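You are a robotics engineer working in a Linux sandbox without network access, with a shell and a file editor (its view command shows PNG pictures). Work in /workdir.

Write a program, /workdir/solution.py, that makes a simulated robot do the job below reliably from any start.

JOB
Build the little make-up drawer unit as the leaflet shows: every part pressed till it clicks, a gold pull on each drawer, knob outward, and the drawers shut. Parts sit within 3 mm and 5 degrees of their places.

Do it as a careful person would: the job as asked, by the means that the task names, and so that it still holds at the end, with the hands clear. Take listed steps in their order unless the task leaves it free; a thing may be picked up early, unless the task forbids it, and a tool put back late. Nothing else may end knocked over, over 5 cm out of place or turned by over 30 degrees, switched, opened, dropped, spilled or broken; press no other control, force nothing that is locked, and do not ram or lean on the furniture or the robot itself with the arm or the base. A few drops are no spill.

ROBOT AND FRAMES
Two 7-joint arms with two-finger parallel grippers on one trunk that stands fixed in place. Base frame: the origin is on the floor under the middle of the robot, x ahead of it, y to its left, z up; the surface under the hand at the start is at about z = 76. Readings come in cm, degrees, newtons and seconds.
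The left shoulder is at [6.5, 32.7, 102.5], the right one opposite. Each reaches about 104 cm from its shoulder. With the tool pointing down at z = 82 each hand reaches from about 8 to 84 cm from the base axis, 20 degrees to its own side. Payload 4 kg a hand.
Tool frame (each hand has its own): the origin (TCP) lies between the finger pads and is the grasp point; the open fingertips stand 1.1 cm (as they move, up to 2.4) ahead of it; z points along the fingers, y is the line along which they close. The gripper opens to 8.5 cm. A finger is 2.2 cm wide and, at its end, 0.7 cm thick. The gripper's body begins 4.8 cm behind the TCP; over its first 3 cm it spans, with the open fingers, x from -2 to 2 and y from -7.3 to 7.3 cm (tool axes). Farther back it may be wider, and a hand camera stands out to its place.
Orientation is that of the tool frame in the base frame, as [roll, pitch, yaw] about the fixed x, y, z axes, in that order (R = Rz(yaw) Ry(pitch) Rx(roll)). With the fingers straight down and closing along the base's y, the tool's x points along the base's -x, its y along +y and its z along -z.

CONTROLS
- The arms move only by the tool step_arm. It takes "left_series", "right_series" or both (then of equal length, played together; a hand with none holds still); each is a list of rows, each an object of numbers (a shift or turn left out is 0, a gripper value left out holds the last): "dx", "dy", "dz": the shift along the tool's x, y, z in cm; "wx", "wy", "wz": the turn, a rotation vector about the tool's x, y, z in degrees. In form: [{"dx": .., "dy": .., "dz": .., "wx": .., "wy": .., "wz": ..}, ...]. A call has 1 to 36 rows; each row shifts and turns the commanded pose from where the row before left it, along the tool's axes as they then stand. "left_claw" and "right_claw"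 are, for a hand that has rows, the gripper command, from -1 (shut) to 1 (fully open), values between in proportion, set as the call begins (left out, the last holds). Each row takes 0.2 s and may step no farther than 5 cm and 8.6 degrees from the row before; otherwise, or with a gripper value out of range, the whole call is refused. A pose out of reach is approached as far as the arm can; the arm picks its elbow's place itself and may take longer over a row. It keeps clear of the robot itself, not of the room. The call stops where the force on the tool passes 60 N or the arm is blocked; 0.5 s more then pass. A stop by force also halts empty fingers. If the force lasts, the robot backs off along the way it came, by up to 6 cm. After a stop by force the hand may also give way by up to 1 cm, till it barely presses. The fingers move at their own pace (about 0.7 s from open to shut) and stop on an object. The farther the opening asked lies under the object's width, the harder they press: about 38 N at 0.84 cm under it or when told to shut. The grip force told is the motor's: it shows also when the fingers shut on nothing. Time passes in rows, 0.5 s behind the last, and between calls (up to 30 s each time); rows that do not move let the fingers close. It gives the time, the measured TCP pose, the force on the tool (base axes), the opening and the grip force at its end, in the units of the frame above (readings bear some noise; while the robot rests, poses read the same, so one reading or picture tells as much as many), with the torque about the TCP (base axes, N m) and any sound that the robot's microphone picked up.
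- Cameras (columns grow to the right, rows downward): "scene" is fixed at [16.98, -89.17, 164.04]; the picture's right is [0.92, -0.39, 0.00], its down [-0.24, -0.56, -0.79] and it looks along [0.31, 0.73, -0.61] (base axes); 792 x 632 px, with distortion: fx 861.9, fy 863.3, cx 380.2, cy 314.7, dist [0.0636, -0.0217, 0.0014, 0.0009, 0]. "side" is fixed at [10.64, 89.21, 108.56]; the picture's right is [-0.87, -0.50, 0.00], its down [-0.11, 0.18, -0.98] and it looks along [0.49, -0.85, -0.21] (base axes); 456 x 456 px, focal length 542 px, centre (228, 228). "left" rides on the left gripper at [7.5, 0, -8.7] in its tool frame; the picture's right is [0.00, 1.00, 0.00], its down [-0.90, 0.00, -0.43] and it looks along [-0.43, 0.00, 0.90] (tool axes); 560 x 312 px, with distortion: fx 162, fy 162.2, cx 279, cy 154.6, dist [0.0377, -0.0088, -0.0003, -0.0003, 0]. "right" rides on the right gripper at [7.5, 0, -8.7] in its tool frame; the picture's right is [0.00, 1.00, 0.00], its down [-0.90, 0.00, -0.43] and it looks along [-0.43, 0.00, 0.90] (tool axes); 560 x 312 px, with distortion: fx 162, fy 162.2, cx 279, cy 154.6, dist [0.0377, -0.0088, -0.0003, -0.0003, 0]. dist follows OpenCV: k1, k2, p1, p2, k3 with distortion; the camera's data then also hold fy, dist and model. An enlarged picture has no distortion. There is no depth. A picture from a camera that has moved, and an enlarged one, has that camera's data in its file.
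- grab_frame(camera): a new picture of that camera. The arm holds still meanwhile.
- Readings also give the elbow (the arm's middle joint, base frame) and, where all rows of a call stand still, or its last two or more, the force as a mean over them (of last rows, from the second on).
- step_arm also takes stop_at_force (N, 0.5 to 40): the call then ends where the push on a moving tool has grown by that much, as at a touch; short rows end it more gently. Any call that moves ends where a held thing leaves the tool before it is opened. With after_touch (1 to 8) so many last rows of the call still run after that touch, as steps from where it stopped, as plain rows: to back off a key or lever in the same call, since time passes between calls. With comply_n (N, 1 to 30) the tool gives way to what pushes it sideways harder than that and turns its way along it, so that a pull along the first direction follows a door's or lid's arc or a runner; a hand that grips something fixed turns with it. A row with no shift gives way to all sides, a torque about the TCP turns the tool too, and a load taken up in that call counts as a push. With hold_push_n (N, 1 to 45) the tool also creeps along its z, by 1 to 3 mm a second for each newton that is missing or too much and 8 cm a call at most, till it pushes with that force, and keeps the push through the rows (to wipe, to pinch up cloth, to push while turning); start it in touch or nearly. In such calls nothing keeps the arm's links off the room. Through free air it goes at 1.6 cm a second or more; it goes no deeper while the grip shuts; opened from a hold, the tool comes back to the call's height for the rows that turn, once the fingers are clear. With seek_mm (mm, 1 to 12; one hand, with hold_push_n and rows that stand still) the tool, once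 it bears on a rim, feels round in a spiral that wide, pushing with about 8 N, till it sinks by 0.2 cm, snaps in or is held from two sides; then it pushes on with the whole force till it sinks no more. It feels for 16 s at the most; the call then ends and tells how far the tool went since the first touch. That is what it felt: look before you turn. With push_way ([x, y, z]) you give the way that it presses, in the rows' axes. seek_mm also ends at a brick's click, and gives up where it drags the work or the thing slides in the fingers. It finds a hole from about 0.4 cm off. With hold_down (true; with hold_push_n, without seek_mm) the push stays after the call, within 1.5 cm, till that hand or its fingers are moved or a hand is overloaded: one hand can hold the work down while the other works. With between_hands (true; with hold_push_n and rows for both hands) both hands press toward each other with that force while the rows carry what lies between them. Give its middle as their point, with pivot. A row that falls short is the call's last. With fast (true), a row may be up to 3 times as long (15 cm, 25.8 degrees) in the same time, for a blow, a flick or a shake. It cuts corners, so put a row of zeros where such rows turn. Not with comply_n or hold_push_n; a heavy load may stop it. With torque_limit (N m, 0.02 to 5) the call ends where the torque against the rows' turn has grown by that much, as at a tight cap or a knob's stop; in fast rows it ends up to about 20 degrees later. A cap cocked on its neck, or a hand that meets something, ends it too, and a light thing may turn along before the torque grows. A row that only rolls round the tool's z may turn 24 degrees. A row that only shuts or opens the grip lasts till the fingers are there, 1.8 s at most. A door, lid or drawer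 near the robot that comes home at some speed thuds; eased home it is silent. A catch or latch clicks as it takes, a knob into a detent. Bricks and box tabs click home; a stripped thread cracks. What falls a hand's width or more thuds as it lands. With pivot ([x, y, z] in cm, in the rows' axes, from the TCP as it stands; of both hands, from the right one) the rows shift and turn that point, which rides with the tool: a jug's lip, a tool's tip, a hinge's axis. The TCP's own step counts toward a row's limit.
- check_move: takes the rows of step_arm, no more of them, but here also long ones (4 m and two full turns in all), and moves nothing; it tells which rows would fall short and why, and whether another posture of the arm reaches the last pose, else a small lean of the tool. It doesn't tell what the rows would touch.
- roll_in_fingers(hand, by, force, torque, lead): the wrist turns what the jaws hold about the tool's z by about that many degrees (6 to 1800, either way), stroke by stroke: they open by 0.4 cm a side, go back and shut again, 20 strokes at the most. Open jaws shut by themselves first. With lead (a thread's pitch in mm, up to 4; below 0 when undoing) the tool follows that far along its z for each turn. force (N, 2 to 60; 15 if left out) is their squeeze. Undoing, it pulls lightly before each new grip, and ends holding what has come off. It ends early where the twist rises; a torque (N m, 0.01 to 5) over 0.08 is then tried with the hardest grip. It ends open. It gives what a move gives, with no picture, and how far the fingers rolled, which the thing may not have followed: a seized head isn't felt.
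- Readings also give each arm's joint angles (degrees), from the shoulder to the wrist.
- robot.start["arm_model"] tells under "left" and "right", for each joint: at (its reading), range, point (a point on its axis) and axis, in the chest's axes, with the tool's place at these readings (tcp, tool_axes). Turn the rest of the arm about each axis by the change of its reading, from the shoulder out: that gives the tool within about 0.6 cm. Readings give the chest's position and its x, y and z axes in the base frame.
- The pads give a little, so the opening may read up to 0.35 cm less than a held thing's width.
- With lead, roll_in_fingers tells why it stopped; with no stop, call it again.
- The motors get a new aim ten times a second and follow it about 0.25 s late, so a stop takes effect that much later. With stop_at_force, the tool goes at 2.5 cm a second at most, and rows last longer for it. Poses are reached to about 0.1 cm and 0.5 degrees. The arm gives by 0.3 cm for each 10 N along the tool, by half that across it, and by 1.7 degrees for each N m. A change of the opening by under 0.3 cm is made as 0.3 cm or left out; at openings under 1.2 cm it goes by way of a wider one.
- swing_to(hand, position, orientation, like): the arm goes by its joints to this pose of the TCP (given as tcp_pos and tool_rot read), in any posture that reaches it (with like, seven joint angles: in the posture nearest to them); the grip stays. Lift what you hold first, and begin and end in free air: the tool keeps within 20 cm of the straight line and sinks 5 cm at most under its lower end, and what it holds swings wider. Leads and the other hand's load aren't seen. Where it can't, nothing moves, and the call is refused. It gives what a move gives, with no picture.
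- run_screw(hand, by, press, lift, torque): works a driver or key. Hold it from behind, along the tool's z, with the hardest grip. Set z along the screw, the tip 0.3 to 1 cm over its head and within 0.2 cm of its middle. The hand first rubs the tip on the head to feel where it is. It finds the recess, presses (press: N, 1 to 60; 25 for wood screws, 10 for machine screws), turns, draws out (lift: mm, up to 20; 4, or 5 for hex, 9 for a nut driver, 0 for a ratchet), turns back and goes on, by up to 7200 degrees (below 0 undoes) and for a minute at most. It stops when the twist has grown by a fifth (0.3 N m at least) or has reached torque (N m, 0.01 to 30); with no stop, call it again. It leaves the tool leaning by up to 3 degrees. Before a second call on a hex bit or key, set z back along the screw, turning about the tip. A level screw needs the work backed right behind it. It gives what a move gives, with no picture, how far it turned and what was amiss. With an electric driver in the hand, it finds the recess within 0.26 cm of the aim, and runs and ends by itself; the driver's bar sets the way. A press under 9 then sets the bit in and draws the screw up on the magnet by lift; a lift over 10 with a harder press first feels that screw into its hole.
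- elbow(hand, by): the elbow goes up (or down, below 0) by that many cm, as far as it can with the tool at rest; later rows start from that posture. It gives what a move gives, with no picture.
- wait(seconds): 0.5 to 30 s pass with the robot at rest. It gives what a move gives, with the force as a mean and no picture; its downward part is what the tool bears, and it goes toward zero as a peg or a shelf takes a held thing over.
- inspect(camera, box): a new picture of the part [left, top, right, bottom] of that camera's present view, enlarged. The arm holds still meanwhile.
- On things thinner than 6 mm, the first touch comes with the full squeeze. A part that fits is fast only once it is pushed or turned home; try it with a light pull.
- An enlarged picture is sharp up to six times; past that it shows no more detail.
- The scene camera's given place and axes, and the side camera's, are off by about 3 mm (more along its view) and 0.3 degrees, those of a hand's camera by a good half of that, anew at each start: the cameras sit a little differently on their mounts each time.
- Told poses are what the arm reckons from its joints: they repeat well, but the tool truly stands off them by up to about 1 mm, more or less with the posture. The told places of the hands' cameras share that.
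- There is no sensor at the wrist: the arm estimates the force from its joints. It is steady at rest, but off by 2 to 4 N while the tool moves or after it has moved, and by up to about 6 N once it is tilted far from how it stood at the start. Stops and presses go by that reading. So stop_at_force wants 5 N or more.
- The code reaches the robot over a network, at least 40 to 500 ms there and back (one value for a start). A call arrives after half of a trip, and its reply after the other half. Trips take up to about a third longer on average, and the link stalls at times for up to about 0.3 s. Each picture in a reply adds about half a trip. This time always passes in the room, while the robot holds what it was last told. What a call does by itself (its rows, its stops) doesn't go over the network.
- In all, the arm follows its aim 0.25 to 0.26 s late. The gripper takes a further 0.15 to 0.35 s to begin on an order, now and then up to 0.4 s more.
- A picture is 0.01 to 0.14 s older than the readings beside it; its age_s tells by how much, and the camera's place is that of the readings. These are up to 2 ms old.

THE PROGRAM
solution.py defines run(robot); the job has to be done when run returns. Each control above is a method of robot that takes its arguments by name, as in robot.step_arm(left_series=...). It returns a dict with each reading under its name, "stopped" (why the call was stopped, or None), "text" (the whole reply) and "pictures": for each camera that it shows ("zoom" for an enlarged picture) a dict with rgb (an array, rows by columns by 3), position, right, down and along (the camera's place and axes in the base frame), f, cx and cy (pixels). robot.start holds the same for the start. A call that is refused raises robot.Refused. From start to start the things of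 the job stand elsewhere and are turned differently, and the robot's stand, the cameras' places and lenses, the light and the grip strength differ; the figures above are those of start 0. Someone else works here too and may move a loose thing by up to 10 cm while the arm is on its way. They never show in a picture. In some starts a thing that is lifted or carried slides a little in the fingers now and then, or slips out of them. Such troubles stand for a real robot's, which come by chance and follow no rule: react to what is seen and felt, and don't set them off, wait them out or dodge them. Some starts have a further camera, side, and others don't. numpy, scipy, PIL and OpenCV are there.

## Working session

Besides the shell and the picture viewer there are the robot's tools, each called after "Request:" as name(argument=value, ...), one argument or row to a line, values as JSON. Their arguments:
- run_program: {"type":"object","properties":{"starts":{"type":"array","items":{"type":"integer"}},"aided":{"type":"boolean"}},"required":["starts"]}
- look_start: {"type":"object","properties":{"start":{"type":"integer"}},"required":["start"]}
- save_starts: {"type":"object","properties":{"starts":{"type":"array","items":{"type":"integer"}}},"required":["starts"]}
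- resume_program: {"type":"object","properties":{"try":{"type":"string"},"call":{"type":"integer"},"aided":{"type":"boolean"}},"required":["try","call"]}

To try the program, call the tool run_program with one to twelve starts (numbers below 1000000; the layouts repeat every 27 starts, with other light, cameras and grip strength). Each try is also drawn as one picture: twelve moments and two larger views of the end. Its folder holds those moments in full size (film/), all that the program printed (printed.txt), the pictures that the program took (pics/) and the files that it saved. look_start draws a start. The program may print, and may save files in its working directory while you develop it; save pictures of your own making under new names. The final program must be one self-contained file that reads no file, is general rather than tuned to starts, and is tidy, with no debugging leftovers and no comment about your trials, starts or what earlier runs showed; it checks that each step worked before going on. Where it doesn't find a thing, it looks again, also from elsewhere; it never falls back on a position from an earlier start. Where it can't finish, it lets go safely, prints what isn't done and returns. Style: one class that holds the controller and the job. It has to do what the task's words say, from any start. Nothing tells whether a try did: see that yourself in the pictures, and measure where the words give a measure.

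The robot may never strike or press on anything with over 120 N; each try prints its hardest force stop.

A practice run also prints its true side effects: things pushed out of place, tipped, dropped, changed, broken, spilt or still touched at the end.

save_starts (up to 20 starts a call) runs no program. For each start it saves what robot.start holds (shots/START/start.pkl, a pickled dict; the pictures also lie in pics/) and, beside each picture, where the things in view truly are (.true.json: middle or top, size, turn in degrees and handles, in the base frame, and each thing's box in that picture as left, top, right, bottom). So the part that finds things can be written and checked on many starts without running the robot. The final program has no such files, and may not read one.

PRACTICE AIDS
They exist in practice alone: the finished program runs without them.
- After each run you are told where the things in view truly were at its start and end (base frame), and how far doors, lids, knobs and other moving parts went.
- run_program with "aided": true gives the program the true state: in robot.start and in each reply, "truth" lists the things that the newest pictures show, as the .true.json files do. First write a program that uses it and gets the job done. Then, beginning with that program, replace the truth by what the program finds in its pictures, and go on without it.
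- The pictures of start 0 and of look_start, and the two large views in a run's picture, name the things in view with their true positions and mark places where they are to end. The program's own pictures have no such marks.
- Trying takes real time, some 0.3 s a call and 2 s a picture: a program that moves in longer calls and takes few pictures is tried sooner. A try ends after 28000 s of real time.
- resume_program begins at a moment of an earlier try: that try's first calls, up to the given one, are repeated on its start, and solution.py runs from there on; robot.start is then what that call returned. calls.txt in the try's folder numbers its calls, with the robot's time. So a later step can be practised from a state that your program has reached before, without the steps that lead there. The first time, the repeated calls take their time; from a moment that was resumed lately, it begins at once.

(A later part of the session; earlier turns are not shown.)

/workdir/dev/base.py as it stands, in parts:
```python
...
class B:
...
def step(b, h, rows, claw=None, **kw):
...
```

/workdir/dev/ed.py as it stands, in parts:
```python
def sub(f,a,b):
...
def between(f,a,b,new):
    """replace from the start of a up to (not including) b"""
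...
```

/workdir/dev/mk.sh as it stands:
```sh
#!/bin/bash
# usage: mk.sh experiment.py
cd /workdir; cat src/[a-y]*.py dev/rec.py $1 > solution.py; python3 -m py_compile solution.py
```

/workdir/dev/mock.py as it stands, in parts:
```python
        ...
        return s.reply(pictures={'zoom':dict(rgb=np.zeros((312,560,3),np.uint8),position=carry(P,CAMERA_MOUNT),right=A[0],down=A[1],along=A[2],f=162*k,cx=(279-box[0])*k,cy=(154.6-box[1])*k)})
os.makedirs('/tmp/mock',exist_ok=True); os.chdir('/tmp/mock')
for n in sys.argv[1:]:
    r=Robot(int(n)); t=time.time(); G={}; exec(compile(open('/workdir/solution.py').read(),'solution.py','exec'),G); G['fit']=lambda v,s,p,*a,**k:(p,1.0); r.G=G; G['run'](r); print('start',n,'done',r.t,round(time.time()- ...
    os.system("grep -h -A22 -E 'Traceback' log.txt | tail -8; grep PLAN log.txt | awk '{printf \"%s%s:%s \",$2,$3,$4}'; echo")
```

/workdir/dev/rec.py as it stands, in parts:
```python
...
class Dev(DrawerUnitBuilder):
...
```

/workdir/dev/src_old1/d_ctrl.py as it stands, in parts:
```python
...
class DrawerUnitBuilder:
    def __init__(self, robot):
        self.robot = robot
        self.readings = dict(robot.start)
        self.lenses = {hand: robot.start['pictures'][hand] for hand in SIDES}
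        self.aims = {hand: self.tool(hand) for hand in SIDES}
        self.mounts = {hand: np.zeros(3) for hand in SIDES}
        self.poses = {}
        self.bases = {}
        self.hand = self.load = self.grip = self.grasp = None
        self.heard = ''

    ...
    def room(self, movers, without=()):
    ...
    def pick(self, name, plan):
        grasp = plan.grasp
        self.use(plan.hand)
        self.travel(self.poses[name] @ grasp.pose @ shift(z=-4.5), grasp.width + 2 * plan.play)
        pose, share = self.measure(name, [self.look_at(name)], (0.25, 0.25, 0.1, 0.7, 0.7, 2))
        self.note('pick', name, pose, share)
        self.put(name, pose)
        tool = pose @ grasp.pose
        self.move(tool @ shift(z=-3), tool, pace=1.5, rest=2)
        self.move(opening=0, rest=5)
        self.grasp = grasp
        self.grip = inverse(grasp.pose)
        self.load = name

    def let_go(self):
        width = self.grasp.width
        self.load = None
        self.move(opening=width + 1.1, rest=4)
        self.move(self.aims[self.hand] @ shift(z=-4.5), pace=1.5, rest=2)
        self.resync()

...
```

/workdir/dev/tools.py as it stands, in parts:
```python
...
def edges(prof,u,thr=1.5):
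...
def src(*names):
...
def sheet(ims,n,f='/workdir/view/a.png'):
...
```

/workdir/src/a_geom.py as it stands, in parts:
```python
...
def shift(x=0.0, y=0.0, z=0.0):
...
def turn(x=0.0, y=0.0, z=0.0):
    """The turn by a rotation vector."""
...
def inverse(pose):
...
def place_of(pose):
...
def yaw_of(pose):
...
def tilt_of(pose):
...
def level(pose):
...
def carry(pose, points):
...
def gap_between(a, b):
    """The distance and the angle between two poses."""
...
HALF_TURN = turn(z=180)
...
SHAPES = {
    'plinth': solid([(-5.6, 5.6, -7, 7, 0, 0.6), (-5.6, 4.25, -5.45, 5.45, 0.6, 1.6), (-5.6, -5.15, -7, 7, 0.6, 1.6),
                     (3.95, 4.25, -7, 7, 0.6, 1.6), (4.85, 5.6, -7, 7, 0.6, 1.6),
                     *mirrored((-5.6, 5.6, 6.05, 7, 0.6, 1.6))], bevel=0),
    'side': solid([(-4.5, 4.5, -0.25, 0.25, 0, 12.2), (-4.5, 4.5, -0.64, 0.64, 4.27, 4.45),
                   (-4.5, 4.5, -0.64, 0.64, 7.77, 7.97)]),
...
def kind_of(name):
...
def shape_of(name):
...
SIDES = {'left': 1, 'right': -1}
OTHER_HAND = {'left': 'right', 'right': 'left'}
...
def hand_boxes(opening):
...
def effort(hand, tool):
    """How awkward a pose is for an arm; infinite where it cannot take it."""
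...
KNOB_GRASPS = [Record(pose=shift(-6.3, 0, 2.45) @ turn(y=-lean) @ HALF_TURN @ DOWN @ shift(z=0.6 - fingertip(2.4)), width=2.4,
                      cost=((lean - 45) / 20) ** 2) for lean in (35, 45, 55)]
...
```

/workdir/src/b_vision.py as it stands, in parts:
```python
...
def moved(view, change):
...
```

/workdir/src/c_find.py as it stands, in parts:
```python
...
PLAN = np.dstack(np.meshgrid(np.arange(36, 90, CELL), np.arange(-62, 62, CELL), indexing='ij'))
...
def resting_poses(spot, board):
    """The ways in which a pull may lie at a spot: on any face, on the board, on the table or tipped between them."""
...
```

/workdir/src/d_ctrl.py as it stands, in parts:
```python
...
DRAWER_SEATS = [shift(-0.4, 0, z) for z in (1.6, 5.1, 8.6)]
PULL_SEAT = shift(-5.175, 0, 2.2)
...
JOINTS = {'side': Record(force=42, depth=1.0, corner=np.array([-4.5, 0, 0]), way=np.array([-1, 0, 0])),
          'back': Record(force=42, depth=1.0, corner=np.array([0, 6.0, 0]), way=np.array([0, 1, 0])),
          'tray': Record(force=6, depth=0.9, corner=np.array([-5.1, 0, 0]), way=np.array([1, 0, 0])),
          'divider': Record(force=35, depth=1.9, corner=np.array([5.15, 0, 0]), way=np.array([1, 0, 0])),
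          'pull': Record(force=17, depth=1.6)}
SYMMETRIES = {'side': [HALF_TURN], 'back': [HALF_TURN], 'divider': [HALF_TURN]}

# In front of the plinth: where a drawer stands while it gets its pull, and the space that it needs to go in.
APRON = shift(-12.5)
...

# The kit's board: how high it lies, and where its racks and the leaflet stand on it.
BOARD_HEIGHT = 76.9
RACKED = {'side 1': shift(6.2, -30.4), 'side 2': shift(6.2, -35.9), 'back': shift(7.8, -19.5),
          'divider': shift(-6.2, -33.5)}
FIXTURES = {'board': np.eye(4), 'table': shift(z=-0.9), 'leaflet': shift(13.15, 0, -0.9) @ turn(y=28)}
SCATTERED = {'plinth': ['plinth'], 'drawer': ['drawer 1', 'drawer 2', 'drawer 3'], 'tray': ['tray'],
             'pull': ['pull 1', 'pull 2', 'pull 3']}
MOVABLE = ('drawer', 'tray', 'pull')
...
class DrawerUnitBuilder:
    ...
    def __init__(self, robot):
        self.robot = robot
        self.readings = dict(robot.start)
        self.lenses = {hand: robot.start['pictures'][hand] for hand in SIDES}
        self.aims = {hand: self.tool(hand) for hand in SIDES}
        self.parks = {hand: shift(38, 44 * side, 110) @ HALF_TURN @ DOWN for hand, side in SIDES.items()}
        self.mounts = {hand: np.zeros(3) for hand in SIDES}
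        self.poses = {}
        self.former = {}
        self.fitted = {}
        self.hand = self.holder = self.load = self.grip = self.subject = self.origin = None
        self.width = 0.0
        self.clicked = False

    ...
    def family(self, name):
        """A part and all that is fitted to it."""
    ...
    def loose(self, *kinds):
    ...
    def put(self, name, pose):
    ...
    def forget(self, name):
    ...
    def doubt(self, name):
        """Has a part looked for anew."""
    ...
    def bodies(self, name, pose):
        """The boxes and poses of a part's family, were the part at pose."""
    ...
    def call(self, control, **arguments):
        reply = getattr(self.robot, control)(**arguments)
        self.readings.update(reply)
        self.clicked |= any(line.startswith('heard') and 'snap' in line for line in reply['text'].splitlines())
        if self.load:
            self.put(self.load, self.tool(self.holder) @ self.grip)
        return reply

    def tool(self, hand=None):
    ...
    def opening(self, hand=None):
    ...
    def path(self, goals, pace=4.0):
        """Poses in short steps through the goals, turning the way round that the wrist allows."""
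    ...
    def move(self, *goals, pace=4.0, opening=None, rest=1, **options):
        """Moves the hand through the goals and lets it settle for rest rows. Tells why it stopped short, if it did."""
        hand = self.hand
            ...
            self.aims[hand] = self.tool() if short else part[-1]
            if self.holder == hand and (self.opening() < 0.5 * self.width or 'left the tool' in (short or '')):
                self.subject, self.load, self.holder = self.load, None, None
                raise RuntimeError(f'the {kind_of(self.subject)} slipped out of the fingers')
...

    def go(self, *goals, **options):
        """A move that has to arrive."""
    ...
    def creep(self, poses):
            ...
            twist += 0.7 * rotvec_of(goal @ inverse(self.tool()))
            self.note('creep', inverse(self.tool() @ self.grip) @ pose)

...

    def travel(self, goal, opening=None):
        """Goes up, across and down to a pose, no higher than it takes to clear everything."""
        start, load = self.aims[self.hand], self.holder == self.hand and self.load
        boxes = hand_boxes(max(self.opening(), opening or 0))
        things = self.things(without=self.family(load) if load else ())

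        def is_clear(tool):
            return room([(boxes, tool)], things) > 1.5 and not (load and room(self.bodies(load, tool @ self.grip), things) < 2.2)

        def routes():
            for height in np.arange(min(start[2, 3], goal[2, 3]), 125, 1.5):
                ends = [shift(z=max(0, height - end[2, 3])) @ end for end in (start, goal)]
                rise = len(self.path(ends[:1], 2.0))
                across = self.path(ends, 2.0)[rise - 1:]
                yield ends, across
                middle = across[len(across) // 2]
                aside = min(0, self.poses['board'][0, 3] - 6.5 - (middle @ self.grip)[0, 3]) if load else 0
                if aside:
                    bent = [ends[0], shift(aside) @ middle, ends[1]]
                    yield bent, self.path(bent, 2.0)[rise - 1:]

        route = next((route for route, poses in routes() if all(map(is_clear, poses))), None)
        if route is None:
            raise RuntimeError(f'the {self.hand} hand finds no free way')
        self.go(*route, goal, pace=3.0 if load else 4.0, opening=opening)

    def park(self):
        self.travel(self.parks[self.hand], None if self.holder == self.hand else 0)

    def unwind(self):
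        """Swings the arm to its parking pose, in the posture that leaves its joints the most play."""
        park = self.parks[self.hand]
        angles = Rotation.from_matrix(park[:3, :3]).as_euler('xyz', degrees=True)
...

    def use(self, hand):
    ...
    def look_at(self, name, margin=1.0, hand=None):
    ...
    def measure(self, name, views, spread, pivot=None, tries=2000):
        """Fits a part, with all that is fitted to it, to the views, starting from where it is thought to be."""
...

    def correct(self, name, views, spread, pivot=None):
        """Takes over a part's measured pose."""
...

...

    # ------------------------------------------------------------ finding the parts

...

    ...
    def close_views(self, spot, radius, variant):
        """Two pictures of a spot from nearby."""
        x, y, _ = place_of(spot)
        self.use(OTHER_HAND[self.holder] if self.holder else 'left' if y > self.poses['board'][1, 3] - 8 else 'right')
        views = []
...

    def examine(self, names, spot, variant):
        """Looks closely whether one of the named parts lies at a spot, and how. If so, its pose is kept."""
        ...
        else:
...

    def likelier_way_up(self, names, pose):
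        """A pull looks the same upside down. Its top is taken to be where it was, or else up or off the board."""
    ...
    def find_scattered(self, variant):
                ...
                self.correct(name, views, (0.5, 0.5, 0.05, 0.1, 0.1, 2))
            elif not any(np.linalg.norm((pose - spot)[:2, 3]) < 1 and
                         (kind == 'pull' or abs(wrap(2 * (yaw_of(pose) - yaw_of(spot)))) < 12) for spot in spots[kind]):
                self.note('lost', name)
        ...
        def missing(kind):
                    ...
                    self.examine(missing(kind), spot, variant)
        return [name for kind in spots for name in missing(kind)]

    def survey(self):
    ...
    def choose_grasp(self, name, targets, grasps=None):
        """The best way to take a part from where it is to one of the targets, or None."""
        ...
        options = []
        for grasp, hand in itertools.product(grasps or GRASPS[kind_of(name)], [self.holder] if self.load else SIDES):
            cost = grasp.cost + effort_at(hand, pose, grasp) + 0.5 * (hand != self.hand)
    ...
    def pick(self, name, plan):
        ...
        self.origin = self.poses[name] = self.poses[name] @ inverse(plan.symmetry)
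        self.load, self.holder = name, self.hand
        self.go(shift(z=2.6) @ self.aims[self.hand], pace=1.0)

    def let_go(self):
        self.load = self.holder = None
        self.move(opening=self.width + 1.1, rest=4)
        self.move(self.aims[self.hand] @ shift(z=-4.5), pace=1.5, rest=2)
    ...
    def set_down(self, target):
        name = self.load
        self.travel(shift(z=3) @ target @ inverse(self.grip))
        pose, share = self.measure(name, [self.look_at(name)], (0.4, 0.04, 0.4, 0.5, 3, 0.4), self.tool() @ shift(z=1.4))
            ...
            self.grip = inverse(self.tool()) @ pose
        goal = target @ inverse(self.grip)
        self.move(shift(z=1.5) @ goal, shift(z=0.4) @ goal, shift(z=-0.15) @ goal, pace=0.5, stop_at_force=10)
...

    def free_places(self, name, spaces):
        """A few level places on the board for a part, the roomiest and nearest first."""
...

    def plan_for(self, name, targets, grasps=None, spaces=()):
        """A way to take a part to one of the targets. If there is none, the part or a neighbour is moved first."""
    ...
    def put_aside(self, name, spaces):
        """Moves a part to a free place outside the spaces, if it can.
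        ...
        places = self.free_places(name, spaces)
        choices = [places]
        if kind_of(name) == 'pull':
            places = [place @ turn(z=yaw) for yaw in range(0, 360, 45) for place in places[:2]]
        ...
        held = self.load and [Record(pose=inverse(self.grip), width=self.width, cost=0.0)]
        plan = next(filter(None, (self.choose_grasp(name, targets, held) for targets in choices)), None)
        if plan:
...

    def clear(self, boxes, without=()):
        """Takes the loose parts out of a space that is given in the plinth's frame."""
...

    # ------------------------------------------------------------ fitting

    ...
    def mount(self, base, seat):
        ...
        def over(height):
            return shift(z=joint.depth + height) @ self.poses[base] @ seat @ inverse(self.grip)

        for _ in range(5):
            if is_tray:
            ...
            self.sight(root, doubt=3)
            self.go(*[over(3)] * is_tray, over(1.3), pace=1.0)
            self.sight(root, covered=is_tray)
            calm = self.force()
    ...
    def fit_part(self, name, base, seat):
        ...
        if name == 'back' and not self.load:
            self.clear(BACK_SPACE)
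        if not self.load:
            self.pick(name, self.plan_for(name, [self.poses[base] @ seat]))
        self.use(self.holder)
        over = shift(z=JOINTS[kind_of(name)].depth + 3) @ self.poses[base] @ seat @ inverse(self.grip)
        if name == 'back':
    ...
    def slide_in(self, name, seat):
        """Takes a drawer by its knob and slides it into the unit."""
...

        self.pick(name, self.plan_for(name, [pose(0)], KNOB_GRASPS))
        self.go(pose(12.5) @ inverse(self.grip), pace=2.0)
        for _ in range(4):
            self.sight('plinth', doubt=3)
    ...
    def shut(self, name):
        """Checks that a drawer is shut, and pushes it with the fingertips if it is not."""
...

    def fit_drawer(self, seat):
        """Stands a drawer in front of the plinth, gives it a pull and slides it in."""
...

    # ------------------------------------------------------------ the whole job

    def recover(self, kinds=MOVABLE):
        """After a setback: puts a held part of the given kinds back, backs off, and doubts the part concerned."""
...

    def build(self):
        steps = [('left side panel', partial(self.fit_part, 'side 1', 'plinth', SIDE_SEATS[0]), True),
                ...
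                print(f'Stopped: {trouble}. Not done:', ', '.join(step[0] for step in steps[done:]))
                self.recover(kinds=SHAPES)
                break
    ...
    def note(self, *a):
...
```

```bash
cd /workdir && rm -rf dev/src_old3 && cp -r src dev/src_old3 && cd dev && cat > /tmp/p1.py <<'E'
from ed import *
# constants
sub('D',"""          'pull': Record(force=17, depth=1.6)}
""","""          'pull': Record(force=17, depth=1.6, way=np.zeros(3))}
""")
between('D',"# In front of the plinth: where","# The kit's board","""# How far a carried part keeps from other things, and the lanes along the board in which it may go round them.
MARGINS = {'pull': 1.0, 'drawer': 1.5, 'tray': 1.5, 'side': 2.2, 'back': 2.2, 'divider': 2.2}
LANES = (0.5, -3.0, -7.0, -8.5)

# The spaces that a drawer needs in front of the plinth, the back panel behind it, and a hand before a drawer's knob.
APRON = shift(-12.5)
APRON_SPACE = np.reshape([-21.5, -5.7, -6.5, 6.5, -1, 12], (1, 3, 2))
BACK_SPACE = np.reshape([4.6, 6.2, -21, 6.5, 2, 18], (1, 3, 2))
KNOB_SPACE = np.reshape([-9.8, -4.7, -3.4, 3.4, 0.5, 12], (1, 3, 2))

""")
between('D',"    def travel(self","    def unwind(self",'''    def travel(self, goal, opening=None):
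        """Goes up, across and down to a pose, no higher than it takes to clear everything."""
        start, load, other = self.aims[self.hand], self.load, OTHER_HAND[self.hand]
        boxes = hand_boxes(max(self.opening(), opening or 0))
        things = self.things(without=self.family(load) if load else ())
        things.append((hand_boxes(self.opening(other)), self.tool(other)))

        def is_clear(tool):
            return ((not load or room(self.bodies(load, tool @ self.grip), things) > MARGINS[kind_of(load)])
                    and room([(boxes, tool)], things) > (1.0 if load else 1.5))

        def in_lane(tool, lane):
            board = self.poses['board']
            return shift(*(lane - (inverse(board) @ tool @ self.grip)[0, 3]) * board[:3, 0]) @ tool

        for height in np.arange(min(start[2, 3], goal[2, 3]), 125, 1.0):
            first, last = (shift(z=max(0, height - end[2, 3])) @ end for end in (start, goal))
            if not (is_clear(first) and is_clear(last)):
                continue
            rise = len(self.path([first], 2.0))
            for way in [[], *([in_lane(first, lane), in_lane(last, lane)] for lane in LANES if load)]:
                poses = self.path([first, *way, last], 2.0)[rise:]
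                if all(map(is_clear, poses[3::4] + poses)):
                    return self.go(first, *way, last, goal, pace=2.0 if load else 4.0, opening=opening)
        raise RuntimeError(f'the {self.hand} hand finds no free way')

    def park(self):
        self.travel(self.parks[self.hand], 0)
        if abs(self.readings[self.hand + '_joint angles'][0]) > 65:
            self.unwind()

''')
between('D',"    def correct(self","    # ------------------------------------------------------------ finding the parts",'''    def accept(self, name, pose, share):
        """Takes over a part's measured pose if the pictures bear it out."""
        if share < 0.42:
            self.subject = name
            raise RuntimeError(f'the {kind_of(name)} is not where it was')
        self.put(name, pose)
        if name == self.load:
            self.grip = inverse(self.tool()) @ pose

    def correct(self, name, views, spread):
        self.accept(name, *self.measure(name, views, spread))

    def measure_load(self, views, doubt):
        """Measures the held part, which may have slid or swivelled between the pads."""
        name, pads = self.load, self.tool() @ shift(z=1.4)
        pose, share = self.measure(name, views, (0.2 * doubt, 0.04, 0.2 * doubt, 0.5, 1.2 * doubt, 0.4), pads)
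        for angle in range(-36, 37, 9) if share < 0.55 else ():
            self.put(name, pads @ turn(y=angle) @ inverse(pads) @ self.tool() @ self.grip)
            other_pose, other_share = self.measure(name, views, (0.7, 0.04, 0.7, 0.5, 3, 0.4), pads, 1500)
            if other_share > max(share + 0.03, 0.5):
                pose, share = other_pose, other_share
        self.put(name, self.tool() @ self.grip)
        return pose, share

    def sight(self, base, doubt=1.0, covered=False):
        """Measures the held part and its base with both hands' cameras; a covered base keeps its last measure."""
        name, watcher = self.load, OTHER_HAND[self.hand]
        margin = 0.6 + doubt / 2
        views = [self.look_at(name, margin)]
        if not covered:
            self.correct(base, [self.look_at(base, margin), *views], (0.2 * doubt, 0.2 * doubt, 0.08, 0.3, 0.3, doubt))
        seen, share = self.measure(base, [self.look_at(base, margin, watcher)], (0.25, 0.25, 0.25, 0.25, 0.25, 0.25))
        if share > 0.5:
            views.append(moved(self.look_at(name, margin, watcher), self.poses[base] @ inverse(seen)))
        self.accept(name, *self.measure_load(views, doubt))

''')
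sub('D',"self.use(OTHER_HAND[self.holder] if self.holder else 'left' if y > self.poses['board'][1, 3] - 8 else 'right')","self.use('left' if y > self.poses['board'][1, 3] - 8 else 'right')")
between('D',"    def examine(self","    def likelier_way_up",'''    def best_fit(self, names, views, starts, spread):
        """Which of the named parts fits the views best, from which start. Gives its share, name and pose."""
        def trial(name, start, tries):
            self.put(name, start)
            pose, share = self.measure(name, views, spread, shift(*place_of(start)), tries)
            self.forget(name)
            return share + 0.04 * (len(self.family(name)) - 1), name, pose

        unlike = {len(self.family(name)): name for name in names}.values()
        rough = sorted((trial(name, start, 500) for name in unlike for start in starts), key=lambda t: -t[0])
        return max((trial(name, pose, 1500) for _, name, pose in rough[:6]), key=lambda t: t[0])

    def examine(self, names, spot, variant):
        """Looks closely whether one of the named parts lies at a spot, and how. If so, its pose is kept."""
        kind, board = kind_of(names[0]), self.poses['board']
        views = self.close_views(spot, 3.2 if kind == 'pull' else 8.5, variant)
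        if kind == 'pull':
            search = partial(self.best_fit, names, views, spread=(0.3, 0.3, 0.2, 4, 4, 6))
            share, name, pose = found = search(resting_poses(spot, board))
            if share < 0.8:
                share, name, pose = max(found, search(resting_poses(pose, board)), key=lambda t: t[0])
        else:
            share, name, pose = self.best_fit(names, views, [spot, spot @ HALF_TURN], (0.3, 0.3, 0.25, 3, 3, 1.5))
        self.note('examined', name, spot, pose, share)
        if share < 0.53 or room([(shape_of(name).boxes, pose)], self.things(without=(*FIXTURES, 'rack ' + name))) < -0.4:
            return
        if kind == 'pull':
            pose = self.likelier_way_up(names, pose)
        elif kind == 'drawer' and len(self.family(name)) == 1:
            pose = max(pose, pose @ HALF_TURN, key=partial(notch_contrast, views))
        self.put(name, pose)

''')
sub('D',"""            elif not any(np.linalg.norm((pose - spot)[:2, 3]) < 1 and
""","""            elif not any(np.linalg.norm((pose - spot)[:2, 3]) < (1.6 if kind == 'pull' else 1) and
""")
sub('D',"""        return [name for kind in spots for name in missing(kind)]
""","""        for name in set(RACKED) - set(self.poses):
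            self.examine([name], board @ RACKED[name], variant)
        return [name for names in (RACKED, *SCATTERED.values()) for name in names if name not in self.poses]
""")
sub('D',"[self.holder] if self.load else SIDES","[self.hand] if self.load else SIDES")
sub('D',"""        self.load, self.holder = name, self.hand
        self.go(shift(z=2.6) @ self.aims[self.hand], pace=1.0)
""","""        self.load = name
        self.go(shift(z=MARGINS[kind_of(name)] + 0.4) @ self.aims[self.hand], pace=1.0)
""")
sub('D',"        self.load = self.holder = None\n","        self.load = None\n")
sub('D',"self.hand = self.holder = self.load =","self.hand = self.load =")
sub('D',"self.tool(self.holder) @ self.grip","self.tool() @ self.grip")
sub('D',"if self.holder == hand and (","if self.load and (")
sub('D',"self.subject, self.load, self.holder = self.load, None, None","self.subject, self.load = self.load, None")
between('D',"        self.travel(shift(z=3) @ target","        goal = target @ inverse(self.grip)","""        self.travel(shift(z=MARGINS[kind_of(name)] + 0.8) @ target @ inverse(self.grip))
        pose, share = self.measure_load([self.look_at(name)], doubt=2)
        if share > 0.5:
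            self.accept(name, pose, share)
""")
between('D',"    def free_places(self","    def plan_for(self",'''    def is_bench(self, name, place):
        """Whether a drawer at this place can be worked on from its front, well away from the board's edges."""
        local = inverse(self.poses['board']) @ place
        x, y, _ = place_of(local @ PULL_SEAT)
        others = self.things(without=(*self.family(name), *self.loose('pull'), 'board', 'table'))
        return (tilt_of(local) < 2 and abs(yaw_of(local)) < 50 and x > -5.5 and abs(y) < 36
                and room([(KNOB_SPACE, place)], others) > 0)

    def free_places(self, name, spaces):
        """Level places on the board for a part, the roomiest and nearest first; a pull is kept from the edges."""
        shape, board, is_pull = shape_of(name), self.poses['board'], kind_of(name) == 'pull'
        things = [(shape_of(n).bounds[None], p) for n, p in self.poses.items()
                  if n not in (*self.family(name), 'board', 'table')] + list(spaces)
        places = []
        for x, y, yaw in itertools.product(np.arange(-10.5, 11, 1.5), np.arange(-37.5, 38, 1.5), (0, 90)):
            place = shift(x, y, -shape.bounds[2, 0]) @ turn(z=yaw)
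            if (np.abs(carry(place, 0.85 * shape.corners)) < SHAPES['board'].bounds[:, 1] + (-0.5, -0.5, 99)).all():
                gap = room([(shape.bounds[None], board @ place)], things)
                if gap > 0.7:
                    cost = gap_between(board @ place, self.poses[name])[0] / 20 + yaw / 200
                    cost += 0.6 * max(0, -4.5 - x) - min(gap, 6) if is_pull else -min(gap, 3)
                    places.append((cost, board @ place))
        return [place for _, place in sorted(places, key=lambda p: p[0])]

    def benches(self, name, places):
        return [place for place in places if self.is_bench(name, place)][:12]

''')
sub('D',"""        choices = [places]
        if kind_of(name) == 'pull':""","""        choices = [self.benches(name, places)] * (kind_of(name) == 'drawer') + [places[:12]]
        if kind_of(name) == 'pull':""")
sub('D',"for targets in choices)), None)","for targets in choices if targets)), None)")
between('D',"    def clear(self","    # ------------------------------------------------------------ fitting",'''    def clear(self, spaces, without=()):
        """Takes the loose parts out of the spaces."""
        for _ in range(8):
            inside = [n for n in self.loose(*MOVABLE) if n not in without
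                      and room(self.bodies(n, self.poses[n]), spaces) < 0]
            if not inside:
                return
            kept = [*spaces, *((KNOB_SPACE, self.poses[name]) for name in without)]
            if not any(self.put_aside(name, kept) for name in inside):
                name = inside[0]
                plan = self.plan_for(name, self.free_places(name, spaces)[:12], spaces=spaces)
                self.pick(name, plan)
                self.set_down(plan.target)
        raise RuntimeError('there is no room beside the plinth')

''')
sub('D',"""            return shift(z=joint.depth + height) @ self.poses[base] @ seat @ inverse(self.grip)

        for _ in range(5):""","""            return self.poses[base] @ seat @ shift(*(0, 0, joint.depth + height) - 0.6 * joint.way) @ inverse(self.grip)

        for _ in range(5):""")
sub('D',"""            self.go(*[over(3)] * is_tray, over(1.3), pace=1.0)
""","""            if effort(self.hand, over(0)) == np.inf:
                raise RuntimeError(f'the {kind_of(name)} has turned in the fingers')
            self.go(*[over(3)] * is_tray, over(1.3), pace=1.0)
""")
sub('D',"            self.clear(BACK_SPACE)\n","            self.clear([(BACK_SPACE, self.poses[base])])\n")
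sub('D',"""        self.use(self.holder)
        over = shift(z=JOINTS[kind_of(name)].depth + 3) @""","""        over = shift(z=JOINTS[kind_of(name)].depth + MARGINS[kind_of(name)] + 0.8) @""")
sub('D',"""        self.pick(name, self.plan_for(name, [pose(0)], KNOB_GRASPS))
        self.go(pose(12.5) @ inverse(self.grip), pace=2.0)
""","""        plan = self.choose_grasp(name, [pose(0)], KNOB_GRASPS)
        if not plan:
            self.stand_at_apron(name)
        self.pick(name, plan or self.plan_for(name, [pose(0)], KNOB_GRASPS))
        self.travel(self.poses['plinth'] @ DRAWER_SEATS[0] @ shift(-12.5, 0, 0.13) @ inverse(self.grip))
        self.go(pose(12.5) @ inverse(self.grip), pace=2.0)
""")
between('D',"    def fit_drawer(self","    # ------------------------------------------------------------ the whole job",'''    def stand_at_apron(self, name):
        apron, spaces = level(self.poses['plinth']) @ APRON, [(APRON_SPACE, self.poses['plinth'])]
        self.clear(spaces, without=[name])
        distance, angle = gap_between(self.poses[name], apron)
        if distance > 1 or angle > 6:
            self.pick(name, self.plan_for(name, [apron], spaces=spaces))
            self.set_down(apron)

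    def next_drawer(self):
        """Chooses the drawer to fit next, and stands it where it can get its pull if it has none."""
        apron = self.poses['plinth'] @ APRON
        names = sorted(self.loose('drawer'), key=lambda n: (-len(self.family(n)), not self.is_bench(n, self.poses[n]),
                                                            gap_between(self.poses[n], apron)[0]))
        for name in names:
            if len(self.family(name)) > 1 or self.is_bench(name, self.poses[name]):
                return name
            benches = self.benches(name, self.free_places(name, [(APRON_SPACE, self.poses['plinth'])]))
            plan = benches and self.choose_grasp(name, benches)
            if plan:
                self.pick(name, plan)
                self.set_down(plan.target)
                return name
        self.stand_at_apron(names[0])
        return names[0]

    def fit_drawer(self, seat):
        """Gives a drawer its pull and slides it in."""
        name = next((n for n, (_, place) in self.fitted.items() if place is seat), None)
        if not name:
            name = self.next_drawer()
            spaces = [(APRON_SPACE, self.poses['plinth']), (KNOB_SPACE, self.poses[name])]
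            if len(self.family(name)) == 1:
                pulls = sorted(self.loose('pull'), key=lambda n: room(self.bodies(n, self.poses[n]), spaces))
                pull = next((n for n in pulls if self.choose_grasp(n, [self.poses[name] @ PULL_SEAT])), pulls[0])
                self.clear(spaces[1:], without=[name, pull])
                self.fit_part(pull, name, PULL_SEAT)
            self.clear(spaces[:1], without=[name])
            self.slide_in(name, seat)
        self.shut(name)

''')
between('D',"    def recover(self","    def build(self",'''    def recover(self, kinds):
        """After a setback: puts a held part of the given kinds back, backs off, and doubts the part concerned."""
        self.aims[self.hand] = self.tool()
        name = self.load
        if not name:
            self.let_go()
        elif kind_of(name) in kinds:
            inside = room(self.bodies(name, self.poses[name]), self.things(without=self.family(name))) < 0.5
            if kind_of(name) == 'drawer' and inside:
                self.go(shift((self.poses['plinth'] @ APRON - self.poses[name])[0, 3]) @ self.tool(), pace=1.0)
            if kind_of(name) not in MOVABLE or not self.put_aside(name, [(APRON_SPACE, self.poses['plinth'])]):
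                self.set_down(self.origin)
            self.doubt(name)
        if self.subject != self.load and self.subject in self.loose(*MARGINS):
            self.doubt(self.subject)

    def carry_out(self, step, look_first):
        """Tries a step till it has worked. Tells what kept it from working, if it never did."""
        for attempt in range(6):
            try:
                if attempt:
                    self.recover(MOVABLE if attempt < 2 else MARGINS)
                if (attempt or look_first) and not self.load:
                    self.survey()
                step()
                return None
            except (RuntimeError, self.robot.Refused) as setback:
                trouble = str(setback)
                self.note('SETBACK', trouble)
        return trouble

''')
sub('D',"self.recover(kinds=SHAPES)","self.recover(MARGINS)")
E
python3 /tmp/p1.py && grep -n holder ../src/d_ctrl.py; cd .. && bash dev/mk.sh dev/m1.py && time python3 dev/mock.py 0 1 2 3 4 5 2>&1 | cut -c1-420
```

```text
side1:right side2:right backright:3.72 pull2:right drawer1:left pull2:right drawer1:right drawer2:left pull3:left drawer2:right drawer3:left pull1:left drawer3:right trayright:0.63 dividerright:2.36 
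side1:right side2:right backright:3.03 drawer1:right pull3:right drawer1:right drawer2:left pull2:left drawer2:left drawer3:left pull1:left drawer3:left trayright:2.56 dividerright:2.13 
side1:right side2:right backright:8.32 pull2:left pull3:left drawer1:left pull2:left drawer1:left drawer2:left pull3:left drawer2:left drawer3:left pull1:left drawer3:left trayright:0.87 dividerright:1.88 
side1:right side2:right backright:8.32 pull3:right drawer2:left pull3:left drawer2:left drawer1:left pull1:left drawer1:left drawer3:left pull2:left pull2:left drawer3:left trayright:2.34 dividerright:1.88 
side1:right side2:right backright:0.78 drawer1:right pull2:left drawer1:left drawer2:left pull3:left drawer2:left drawer3:left pull1:left drawer3:left trayleft:0.28 dividerright:2.23 
side1:right side2:right backright:7.86 drawer1:right pull2:left drawer1:left drawer2:left pull1:left drawer2:left drawer3:left pull3:left drawer3:left trayright:5.1 dividerright:2.54 
start 0 done 438.7999999999879 12.2
start 1 done 394.09999999998996 7.1
start 2 done 422.2999999999888 11.6
start 3 done 438.09999999998803 19.1
start 4 done 392.29999999999006 7.3
start 5 done 410.59999999998917 8.9Traceback (most recent call last):
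  File "/tmp/p1.py", line 1, in <module>
    from ed import *
ModuleNotFoundError: No module named 'ed'

real	1m6.993s
user	1m3.556s
sys	0m1.690s
```

```bash
cd /workdir && export PYTHONPATH=/workdir/dev && python3 /tmp/p1.py && grep -n holder src/d_ctrl.py; cat > dev/mock_all.sh <<'E'
#!/bin/bash
cd /workdir; bash dev/mk.sh dev/m1.py
(MOCKDIR=/tmp/mock1 python3 -u dev/mock.py $1 > /tmp/m1.txt 2>&1) & (MOCKDIR=/tmp/mock2 python3 -u dev/mock.py $2 > /tmp/m2.txt 2>&1); wait; cat /tmp/m1.txt /tmp/m2.txt | cut -c1-330
E
python3 - <<'E'
s=open('/workdir/dev/mock.py').read()
s=s.replace("os.makedirs('/tmp/mock',exist_ok=True); os.chdir('/tmp/mock')","D=os.environ.get('MOCKDIR','/tmp/mock'); os.makedirs(D,exist_ok=True); os.chdir(D)")
s=s.replace("""grep PLAN log.txt | awk '{printf \\"%s%s:%s \\",$2,$3,$4}'; echo""","""grep -E 'PLAN|SETBACK' log.txt | sed -E 's/PLAN (.)[a-z]+ ?([0-9]?) (.)[a-z]+ ([0-9.]+).*/\\\\1\\\\2\\\\3:\\\\4/' | tr '\\\\n' ' '; echo""")
s=s.replace("print('start',n,'done',r.t,","print('start',n,'done',round(r.t),")
open('/workdir/dev/mock.py','w').write(s)
E
time bash dev/mock_all.sh "0 1 2 3 4 5" "6 7 8 9 10 11"
```

```text
Traceback (most recent call last):
  File "/workdir/dev/mock.py", line 4, in <module>
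    from tools import things,src
  File "/workdir/dev/tools.py", line 2, in <module>
    from base import *
  File "/workdir/dev/base.py", line 1, in <module>
    import numpy as np, cv2, pickle
ModuleNotFoundError: No module named 'cv2'
Traceback (most recent call last):
  File "/workdir/dev/mock.py", line 4, in <module>
    from tools import things,src
  File "/workdir/dev/tools.py", line 2, in <module>
    from base import *
  File "/workdir/dev/base.py", line 1, in <module>
    import numpy as np, cv2, pickle
ModuleNotFoundError: No module named 'cv2'
real	0m0.281s
user	0m0.406s
sys	0m0.057s
```

```bash
cd /workdir && echo "PP=$PYTHONPATH"; grep -n holder src/d_ctrl.py; time bash dev/mock_all.sh "0 1 2 3 4 5" "6 7 8 9 10 11"
```

```text
start 0 done 497 20.5
s1r:1.39 s2r:0.42 br:3.72 d3l:0.5 p3l:0.54 p2l:2.07 p3r:1.36 d3l:0.5 d3r:1.64 d1l:0.5 p1l:0.0 d1l:0.35 d1r:1.63 p3l:2.7 d2l:1.48 tl:0.28 dr:2.86 
start 1 done 412 11.8
s1r:1.31 s2r:0.28 br:3.03 p3l:3.5 d1l:0.0 d2l:1.28 d1l:0.0 p2l:0.03 d1r:1.47 d3l:0.5 p1l:0.0 d3l:2.89 tr:2.56 dr:2.13 
posture! right 320 [43. 12. 42.]
start 2 done 468 24.2
s1r:0.82 s2r:0.28 br:8.32 d3l:0.5 p2l:3.29 p3r:1.36 d3l:2.32 d1l:0.0 p1l:0.0 d1l:1.53 tr:0.5 p3r:4.06 p3l:0.71 d2l:0.98 tr:0.9 dr:1.88 
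start 3 done 424 15.1
s1r:0.82 s2r:0.28 br:8.32 d2l:0.78 p2l:2.06 p3l:1.98 d2l:0.98 d1l:0.0 p2l:0.33 d1l:1.06 d3l:0.0 p1l:0.0 d3l:1.72 tr:2.34 dr:1.88 
start 4 done 420 11.6
s1r:0.28 s2r:0.01 br:0.78 p3l:0.5 d1l:0.0 d2l:1.4 d1l:0.0 p2l:0.0 d1r:1.49 d3l:0.5 p1l:0.0 d3l:0.32 d3l:1.6 tl:0.28 dr:2.23 
start 5 done 434 13.7
s1r:1.27 s2r:0.36 br:7.86 d2l:1.47 p2l:0.0 d1l:0.26 d2l:1.98 d1l:0.0 p1l:0.3 d1l:1.13 d3l:0.15 p3l:2.39 d3l:2.2 tr:5.1 dr:2.54 
start 6 done 428 11.3
s1r:0.28 s2r:0.01 br:0.78 p3l:0.55 p1l:0.0 d2l:1.4 d1l:0.0 p2l:0.0 d1r:1.48 d3l:0.5 p1l:0.0 d3l:0.29 d3l:1.6 tl:0.36 dr:2.23 
start 7 done 428 11.8
s1r:0.28 s2r:0.01 br:0.78 d2l:0.5 p3l:0.0 d2l:1.32 d1l:0.0 p2l:0.0 d1r:1.49 d3l:0.5 p1l:0.0 d3l:0.29 d3l:1.6 tl:0.79 dr:2.23 
start 8 done 421 10.2
s1r:0.28 s2r:0.01 br:0.78 p1l:0.5 d1l:0.0 d2l:0.0 d2l:1.82 p2l:0.5 d3r:1.48 d1r:0.27 p3l:1.0 d1r:1.49 tr:0.09 dr:1.73 
start 9 done 394 9.0
s1r:0.82 s2r:0.28 br:8.32 p3l:0.7 d2l:0.98 d1l:0.0 p2l:0.36 d1l:1.1 d3l:0.11 p1l:0.0 d3l:1.59 tr:1.01 dr:1.88 
start 10 done 414 10.5
s1r:0.51 s2r:0.28 br:2.58 d2l:0.5 p3l:0.05 d2l:1.36 d1l:0.0 p2l:0.0 d1r:1.47 d3l:0.5 p1l:0.0 d3l:2.18 tl:0.57 dr:2.18 
start 11 done 474 19.2
s1r:0.51 s2r:0.28 br:2.58 p3l:1.54 d2l:1.1 d1l:0.11 p1l:0.0 d1l:1.47 d3l:0.0 p2l:2.02 p2l:0.5 p2l:5.32 p2l:0.28 d3l:0.29 d3l:1.31 tr:0.82 dr:1.68 
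real	1m37.830s
user	2m44.602s
sys	0m2.748s
```

```bash
cd /workdir/dev && cat > /tmp/p2.py <<'E'
import sys; sys.path.insert(0,'/workdir/dev')
from ed import *
sub('D',"""            kept = [*spaces, *((KNOB_SPACE, self.poses[name]) for name in without)]
            if not any(self.put_aside(name, kept) for name in inside):""","""            if not any(self.put_aside(name, spaces) for name in inside):""")
sub('D',"self.clear(spaces[1:], without=[name, pull])","self.clear(spaces, without=[name, pull])")
sub('D',"self.clear(spaces[:1], without=[name])","self.clear(spaces, without=[name])")
sub('D',"cost += 0.6 * max(0, -4.5 - x) - min(gap, 6) if is_pull else -min(gap, 3)","cost += 0.5 * max(0, -4.5 - x) + 0.15 * max(0, 5 - y) - min(gap, 4) if is_pull else -min(gap, 3)")
E
python3 /tmp/p2.py; time bash mock_all.sh "0 2 12 13 14 15 16 17 18" "19 20 21 22 23 24 25 26"
```

```text
start 0 done 453 14.3
s1r:1.39 s2r:0.42 br:3.72 d3l:0.5 p3l:0.58 p2l:2.07 d3l:0.0 d3r:1.64 d1l:0.5 p3l:0.0 d1l:0.28 d1r:1.63 p1l:0.5 d2l:1.48 tl:0.28 dr:2.86 
start 2 done 415 14.2
s1r:0.82 s2r:0.28 br:8.32 d3l:0.5 p3l:0.12 p2l:3.29 d3l:1.82 d1l:0.0 p3l:0.0 d1l:1.51 p1l:0.2 d2l:0.98 tr:0.87 dr:1.88 
Stopped: the drawer cannot be taken. Not done: bottom drawer, middle drawer, top drawer, top tray, divider, shutting the drawers
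start 12 done 538 152.6
s1r:1.39 s2r:0.42 br:3.72 d2l:0.5 d2l:0.0 d2l:0.0 d2l:0.0 d2l:0.0 SETBACK the drawer cannot be taken p2r:10.51 p3l:0.5 p3l:0.0 p3l:0.0 p3l:0.0 SETBACK the drawer cannot be taken p3l:0.0 p3l:0.0 p3l:0.0 p3l:0.0 p3l:0.0 SETBACK the drawer cannot be taken p3l:0.0 p3l:0.0 p3l:0.0 p3l:0.0 p3l:0.0 SETBACK the drawer cannot be taken p3
start 13 done 419 9.3
s1r:0.28 s2r:0.01 br:0.78 p2l:1.23 d2l:1.4 d1l:0.27 p3l:0.0 d1r:1.48 d3l:0.5 p1l:0.0 d3l:0.32 d3l:1.6 tl:0.38 dr:2.23 
Stopped: the drawer cannot be taken. Not done: bottom drawer, middle drawer, top drawer, top tray, divider, shutting the drawers
start 14 done 505 132.4
s1r:0.28 s2r:0.19 br:2.03 p3r:0.12 p3r:0.23 p3r:0.23 p3r:0.23 p3r:0.23 SETBACK the drawer cannot be taken p3r:0.23 p3r:0.23 p3r:0.23 p3r:0.23 p3r:0.23 SETBACK the drawer cannot be taken p3r:0.23 p3r:0.23 p3r:0.23 p3r:0.23 p3r:0.23 SETBACK the drawer cannot be taken p3r:0.23 p3r:0.23 p3r:0.23 p3r:0.23 p3r:0.23 SETBACK the drawer 
start 15 done 450 15.0
s1r:0.51 s2r:0.28 br:2.58 d2l:0.5 p1l:0.11 p3l:0.02 d2l:1.57 d1l:0.0 p2l:1.66 d1r:1.47 d3l:0.5 p1l:0.0 d3l:0.31 d3l:1.31 tr:0.78 dr:1.68 
start 16 done 465 14.3
s1r:0.28 s2r:0.19 br:2.03 d1r:0.0 tr:0.29 p3r:1.0 d1l:1.96 d2l:1.62 p1l:3.17 d2l:1.22 d3l:0.08 p2r:2.68 d3l:1.92 tr:0.78 dr:1.56 
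start 17 done 429 14.3
s1r:0.28 s2r:0.19 br:2.03 d2r:0.28 d1r:0.28 p3l:0.54 d2l:1.2 d1l:0.0 p2l:0.02 d1l:1.3 d3l:0.06 p1l:1.39 d3l:1.31 tr:1.07 dr:1.56 
Stopped: the drawer cannot be taken. Not done: bottom drawer, middle drawer, top drawer, top tray, divider, shutting the drawers
start 18 done 522 106.3
s1r:0.28 s2r:0.01 br:0.78 p3l:0.5 tr:0.8 tr:0.0 tr:0.0 tr:0.0 SETBACK the drawer cannot be taken tr:0.0 tr:0.0 tr:0.0 tr:0.0 tr:0.0 SETBACK the drawer cannot be taken tr:0.0 tr:0.0 tr:0.0 tr:0.0 tr:0.0 SETBACK the drawer cannot be taken tr:0.0 tr:0.0 tr:0.0 tr:0.0 tr:0.0 SETBACK the drawer cannot be taken tr:0.0 tr:0.0 tr:0.0 tr
start 19 done 413 13.1
s1r:0.28 s2r:0.27 br:2.2 d3l:0.5 p3l:0.3 p2l:0.02 d3l:1.76 d1l:0.0 p3l:0.0 d1l:1.51 p1l:0.0 d2l:1.03 tr:0.98 dr:1.58 
EXC
start 20 done 17 0.2
  File "solution.py", line 1487, in <lambda>
    b.survey=lambda: stub_survey(b)
                     ~~~~~~~~~~~^^^
  File "solution.py", line 1471, in stub_survey
    T=b.truth; bd=[t for t in T if 'kit board' in t['name']][0]['centre']; board=shift(bd[0],bd[1],76.9)
                  ~~~~~~~~~~~~~~~~~~~~~~~~~~~~~~~~~~~~~~~~~~^^^
IndexError: list index out of range


start 21 done 392 7.4
s1r:1.44 s2r:0.64 br:8.38 p3l:0.5 d2l:1.33 d1l:0.0 p1l:0.12 d1l:1.32 d3l:1.53 p2l:0.0 d3l:2.67 tl:0.72 dr:3.28 
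start 22 done 430 15.5
s1r:0.82 s2r:0.28 br:8.32 d3l:0.7 p1l:0.0 p2l:0.0 p3l:0.74 d3l:1.82 d1l:0.0 p2l:0.0 d1l:1.5 p1l:0.21 d2l:0.98 tr:3.83 dr:1.88 
start 23 done 415 11.4
s1r:0.28 s2r:0.27 br:2.2 d3l:0.5 p2l:0.74 p3l:0.0 d3l:1.76 d1l:0.0 p1l:0.0 d1l:1.54 p2l:0.0 d2l:1.03 tr:0.81 dr:1.58 
Stopped: the pull cannot be taken. Not done: top drawer, top tray, divider, shutting the drawers
start 24 done 714 159.3
s1r:0.28 s2r:0.0 br:0.55 d1r:0.22 p3l:1.14 p1l:0.5 d2l:1.41 d1r:0.69 p3l:0.5 d1r:1.53 d3l:0.5 d3l:0.0 d3l:0.0 d3l:0.0 d3l:0.0 d3l:0.0 SETBACK the pull cannot be taken d3l:0.0 d3l:0.0 d3l:0.0 d3l:0.0 d3l:0.0 SETBACK the pull cannot be taken d3l:0.0 d3l:0.0 d3l:0.0 d3l:0.0 d3l:0.0 SETBACK the pull cannot be taken d3l:0.0 d3l:0.0 d
start 25 done 412 9.3
s1r:0.28 s2r:0.19 br:2.03 d1r:0.28 p1l:0.5 d2l:0.99 d1l:0.0 p2l:0.68 d1l:1.19 d3l:0.12 p3l:0.13 d3l:1.42 tr:0.87 dr:1.56 
start 26 done 388 10.7
s1r:1.27 s2r:0.36 br:7.86 p1l:2.17 d3l:1.18 d1l:0.0 p2l:0.0 d1l:1.99 p3l:2.05 p3l:0.01 d2l:1.04 tr:1.64 dr:2.54 
real	7m53.539s
user	11m30.766s
sys	0m2.887s
```

```bash
cd /workdir/dev && cat >> m1.py <<'E'
_note=Dev.note
def note(s,*a):
    _note(s,*a)
    if a[0]=='PLAN': s.plans=getattr(s,'plans',[])+[(a[1],dict(s.poses))]
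    if a[0]=='SETBACK':
        import traceback
        _pk.dump(s.plans+[('fail',dict(s.poses))],open('/tmp/fail_%s.pkl'%os.environ.get('START'),'wb'))
        print(' < '.join(f.name+':'+f.line[:40] for f in traceback.extract_tb(__import__('sys').exc_info()[2])[::-1])); raise SystemError
Dev.note=note
E
sed -i "s/    r=Robot(int(n));/    os.environ['START']=n; r=Robot(int(n));/; s/grep -h -A22 -E 'Traceback' log.txt | tail -8; /grep -h -A42 -E 'Traceback' log.txt | tail -3 | grep -v SystemError | grep Error; /" mock.py
cat > top.py <<'E'
"""top.py starts: states at plans of a failed mock run"""
from tools import *
g=src('a'); ims=[]
col={'drawer':(230,120,160),'pull':(255,200,0),'tray':(240,240,200),'plinth':(200,200,150),'side':(150,90,220),'back':(255,255,255),'divider':(150,90,220),'board':(120,80,40),'rack':(40,40,40)}
for a in sys.argv[1:]:
    s,*idx=a.split(':'); L=load(f'/tmp/fail_{s}.pkl')
    for i in map(int,idx or [-1]):
        name,poses=L[i]; im=np.zeros((36*6,96*6,3),np.uint8); B=np.linalg.inv(poses['board'])
        for n,p in sorted(poses.items(),key=lambda t:(t[0]!='board',t[1][2,3])):
            k=n.split()[0]
            if k not in col: continue
            c=g['carry'](B@p,g['shape_of'](n).corners); px=np.stack([(48-c[:,1])*6,(18-c[:,0])*6],1).astype(np.int32)
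            cv2.fillConvexPoly(im,cv2.convexHull(px),col[k])
            if k in('drawer','pull','tray'): cv2.line(im,tuple(px[0]),tuple(px[2]),(0,0,255),2); cv2.putText(im,n[-1],tuple(px.mean(0).astype(int)),0,0.45,(255,0,0))
        cv2.putText(im,f'{s} {i} {name}',(5,14),0,0.5,(255,255,255)); ims.append(im)
sheet(ims,2)
E
time bash mock_all.sh "12 14" "18 24"; python3 top.py 12:3:-1 14:3:-1 18:3:-1 24:3:-1
```

```text
plan_for:raise RuntimeError(f'the {kind_of(name)} < clear:plan = self.plan_for(name, self.free_pla < fit_drawer:self.clear(spaces, without=[name, pull]) < carry_out:step()
EXC
start 12 done 173 17.4
s1r:1.39 s2r:0.42 br:3.72 d2l:0.5 d2l:0.0 d2l:0.0 d2l:0.0 d2l:0.0 SETBACK the drawer cannot be taken     self.note('SETBACK', trouble) 
plan_for:raise RuntimeError(f'the {kind_of(name)} < clear:plan = self.plan_for(name, self.free_pla < fit_drawer:self.clear(spaces, without=[name, pull]) < carry_out:step()
EXC
start 14 done 172 22.3
s1r:0.28 s2r:0.19 br:2.03 p3r:0.12 p3r:0.23 p3r:0.23 p3r:0.23 p3r:0.23 SETBACK the drawer cannot be taken     self.note('SETBACK', trouble) 
plan_for:raise RuntimeError(f'the {kind_of(name)} < clear:plan = self.plan_for(name, self.free_pla < fit_drawer:self.clear(spaces, without=[name, pull]) < carry_out:step()
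EXC
start 18 done 185 19.1
s1r:0.28 s2r:0.01 br:0.78 p3l:0.5 tr:0.8 tr:0.0 tr:0.0 tr:0.0 SETBACK the drawer cannot be taken     self.note('SETBACK', trouble) 
plan_for:raise RuntimeError(f'the {kind_of(name)} < fit_part:self.pick(name, self.plan_for(name, [sel < fit_drawer:self.fit_part(pull, name, PULL_SEAT) < carry_out:step()
EXC
start 24 done 373 36.2
s1r:0.28 s2r:0.0 br:0.55 d1r:0.22 p3l:1.14 p1l:0.5 d2l:1.41 d1r:0.69 p3l:0.5 d1r:1.53 d3l:0.5 d3l:0.0 d3l:0.0 d3l:0.0 d3l:0.0 d3l:0.0 SETBACK the pull cannot be taken     self.note('SETBACK', trouble) 
real	0m56.033s
user	1m34.876s
sys	0m0.648s
```

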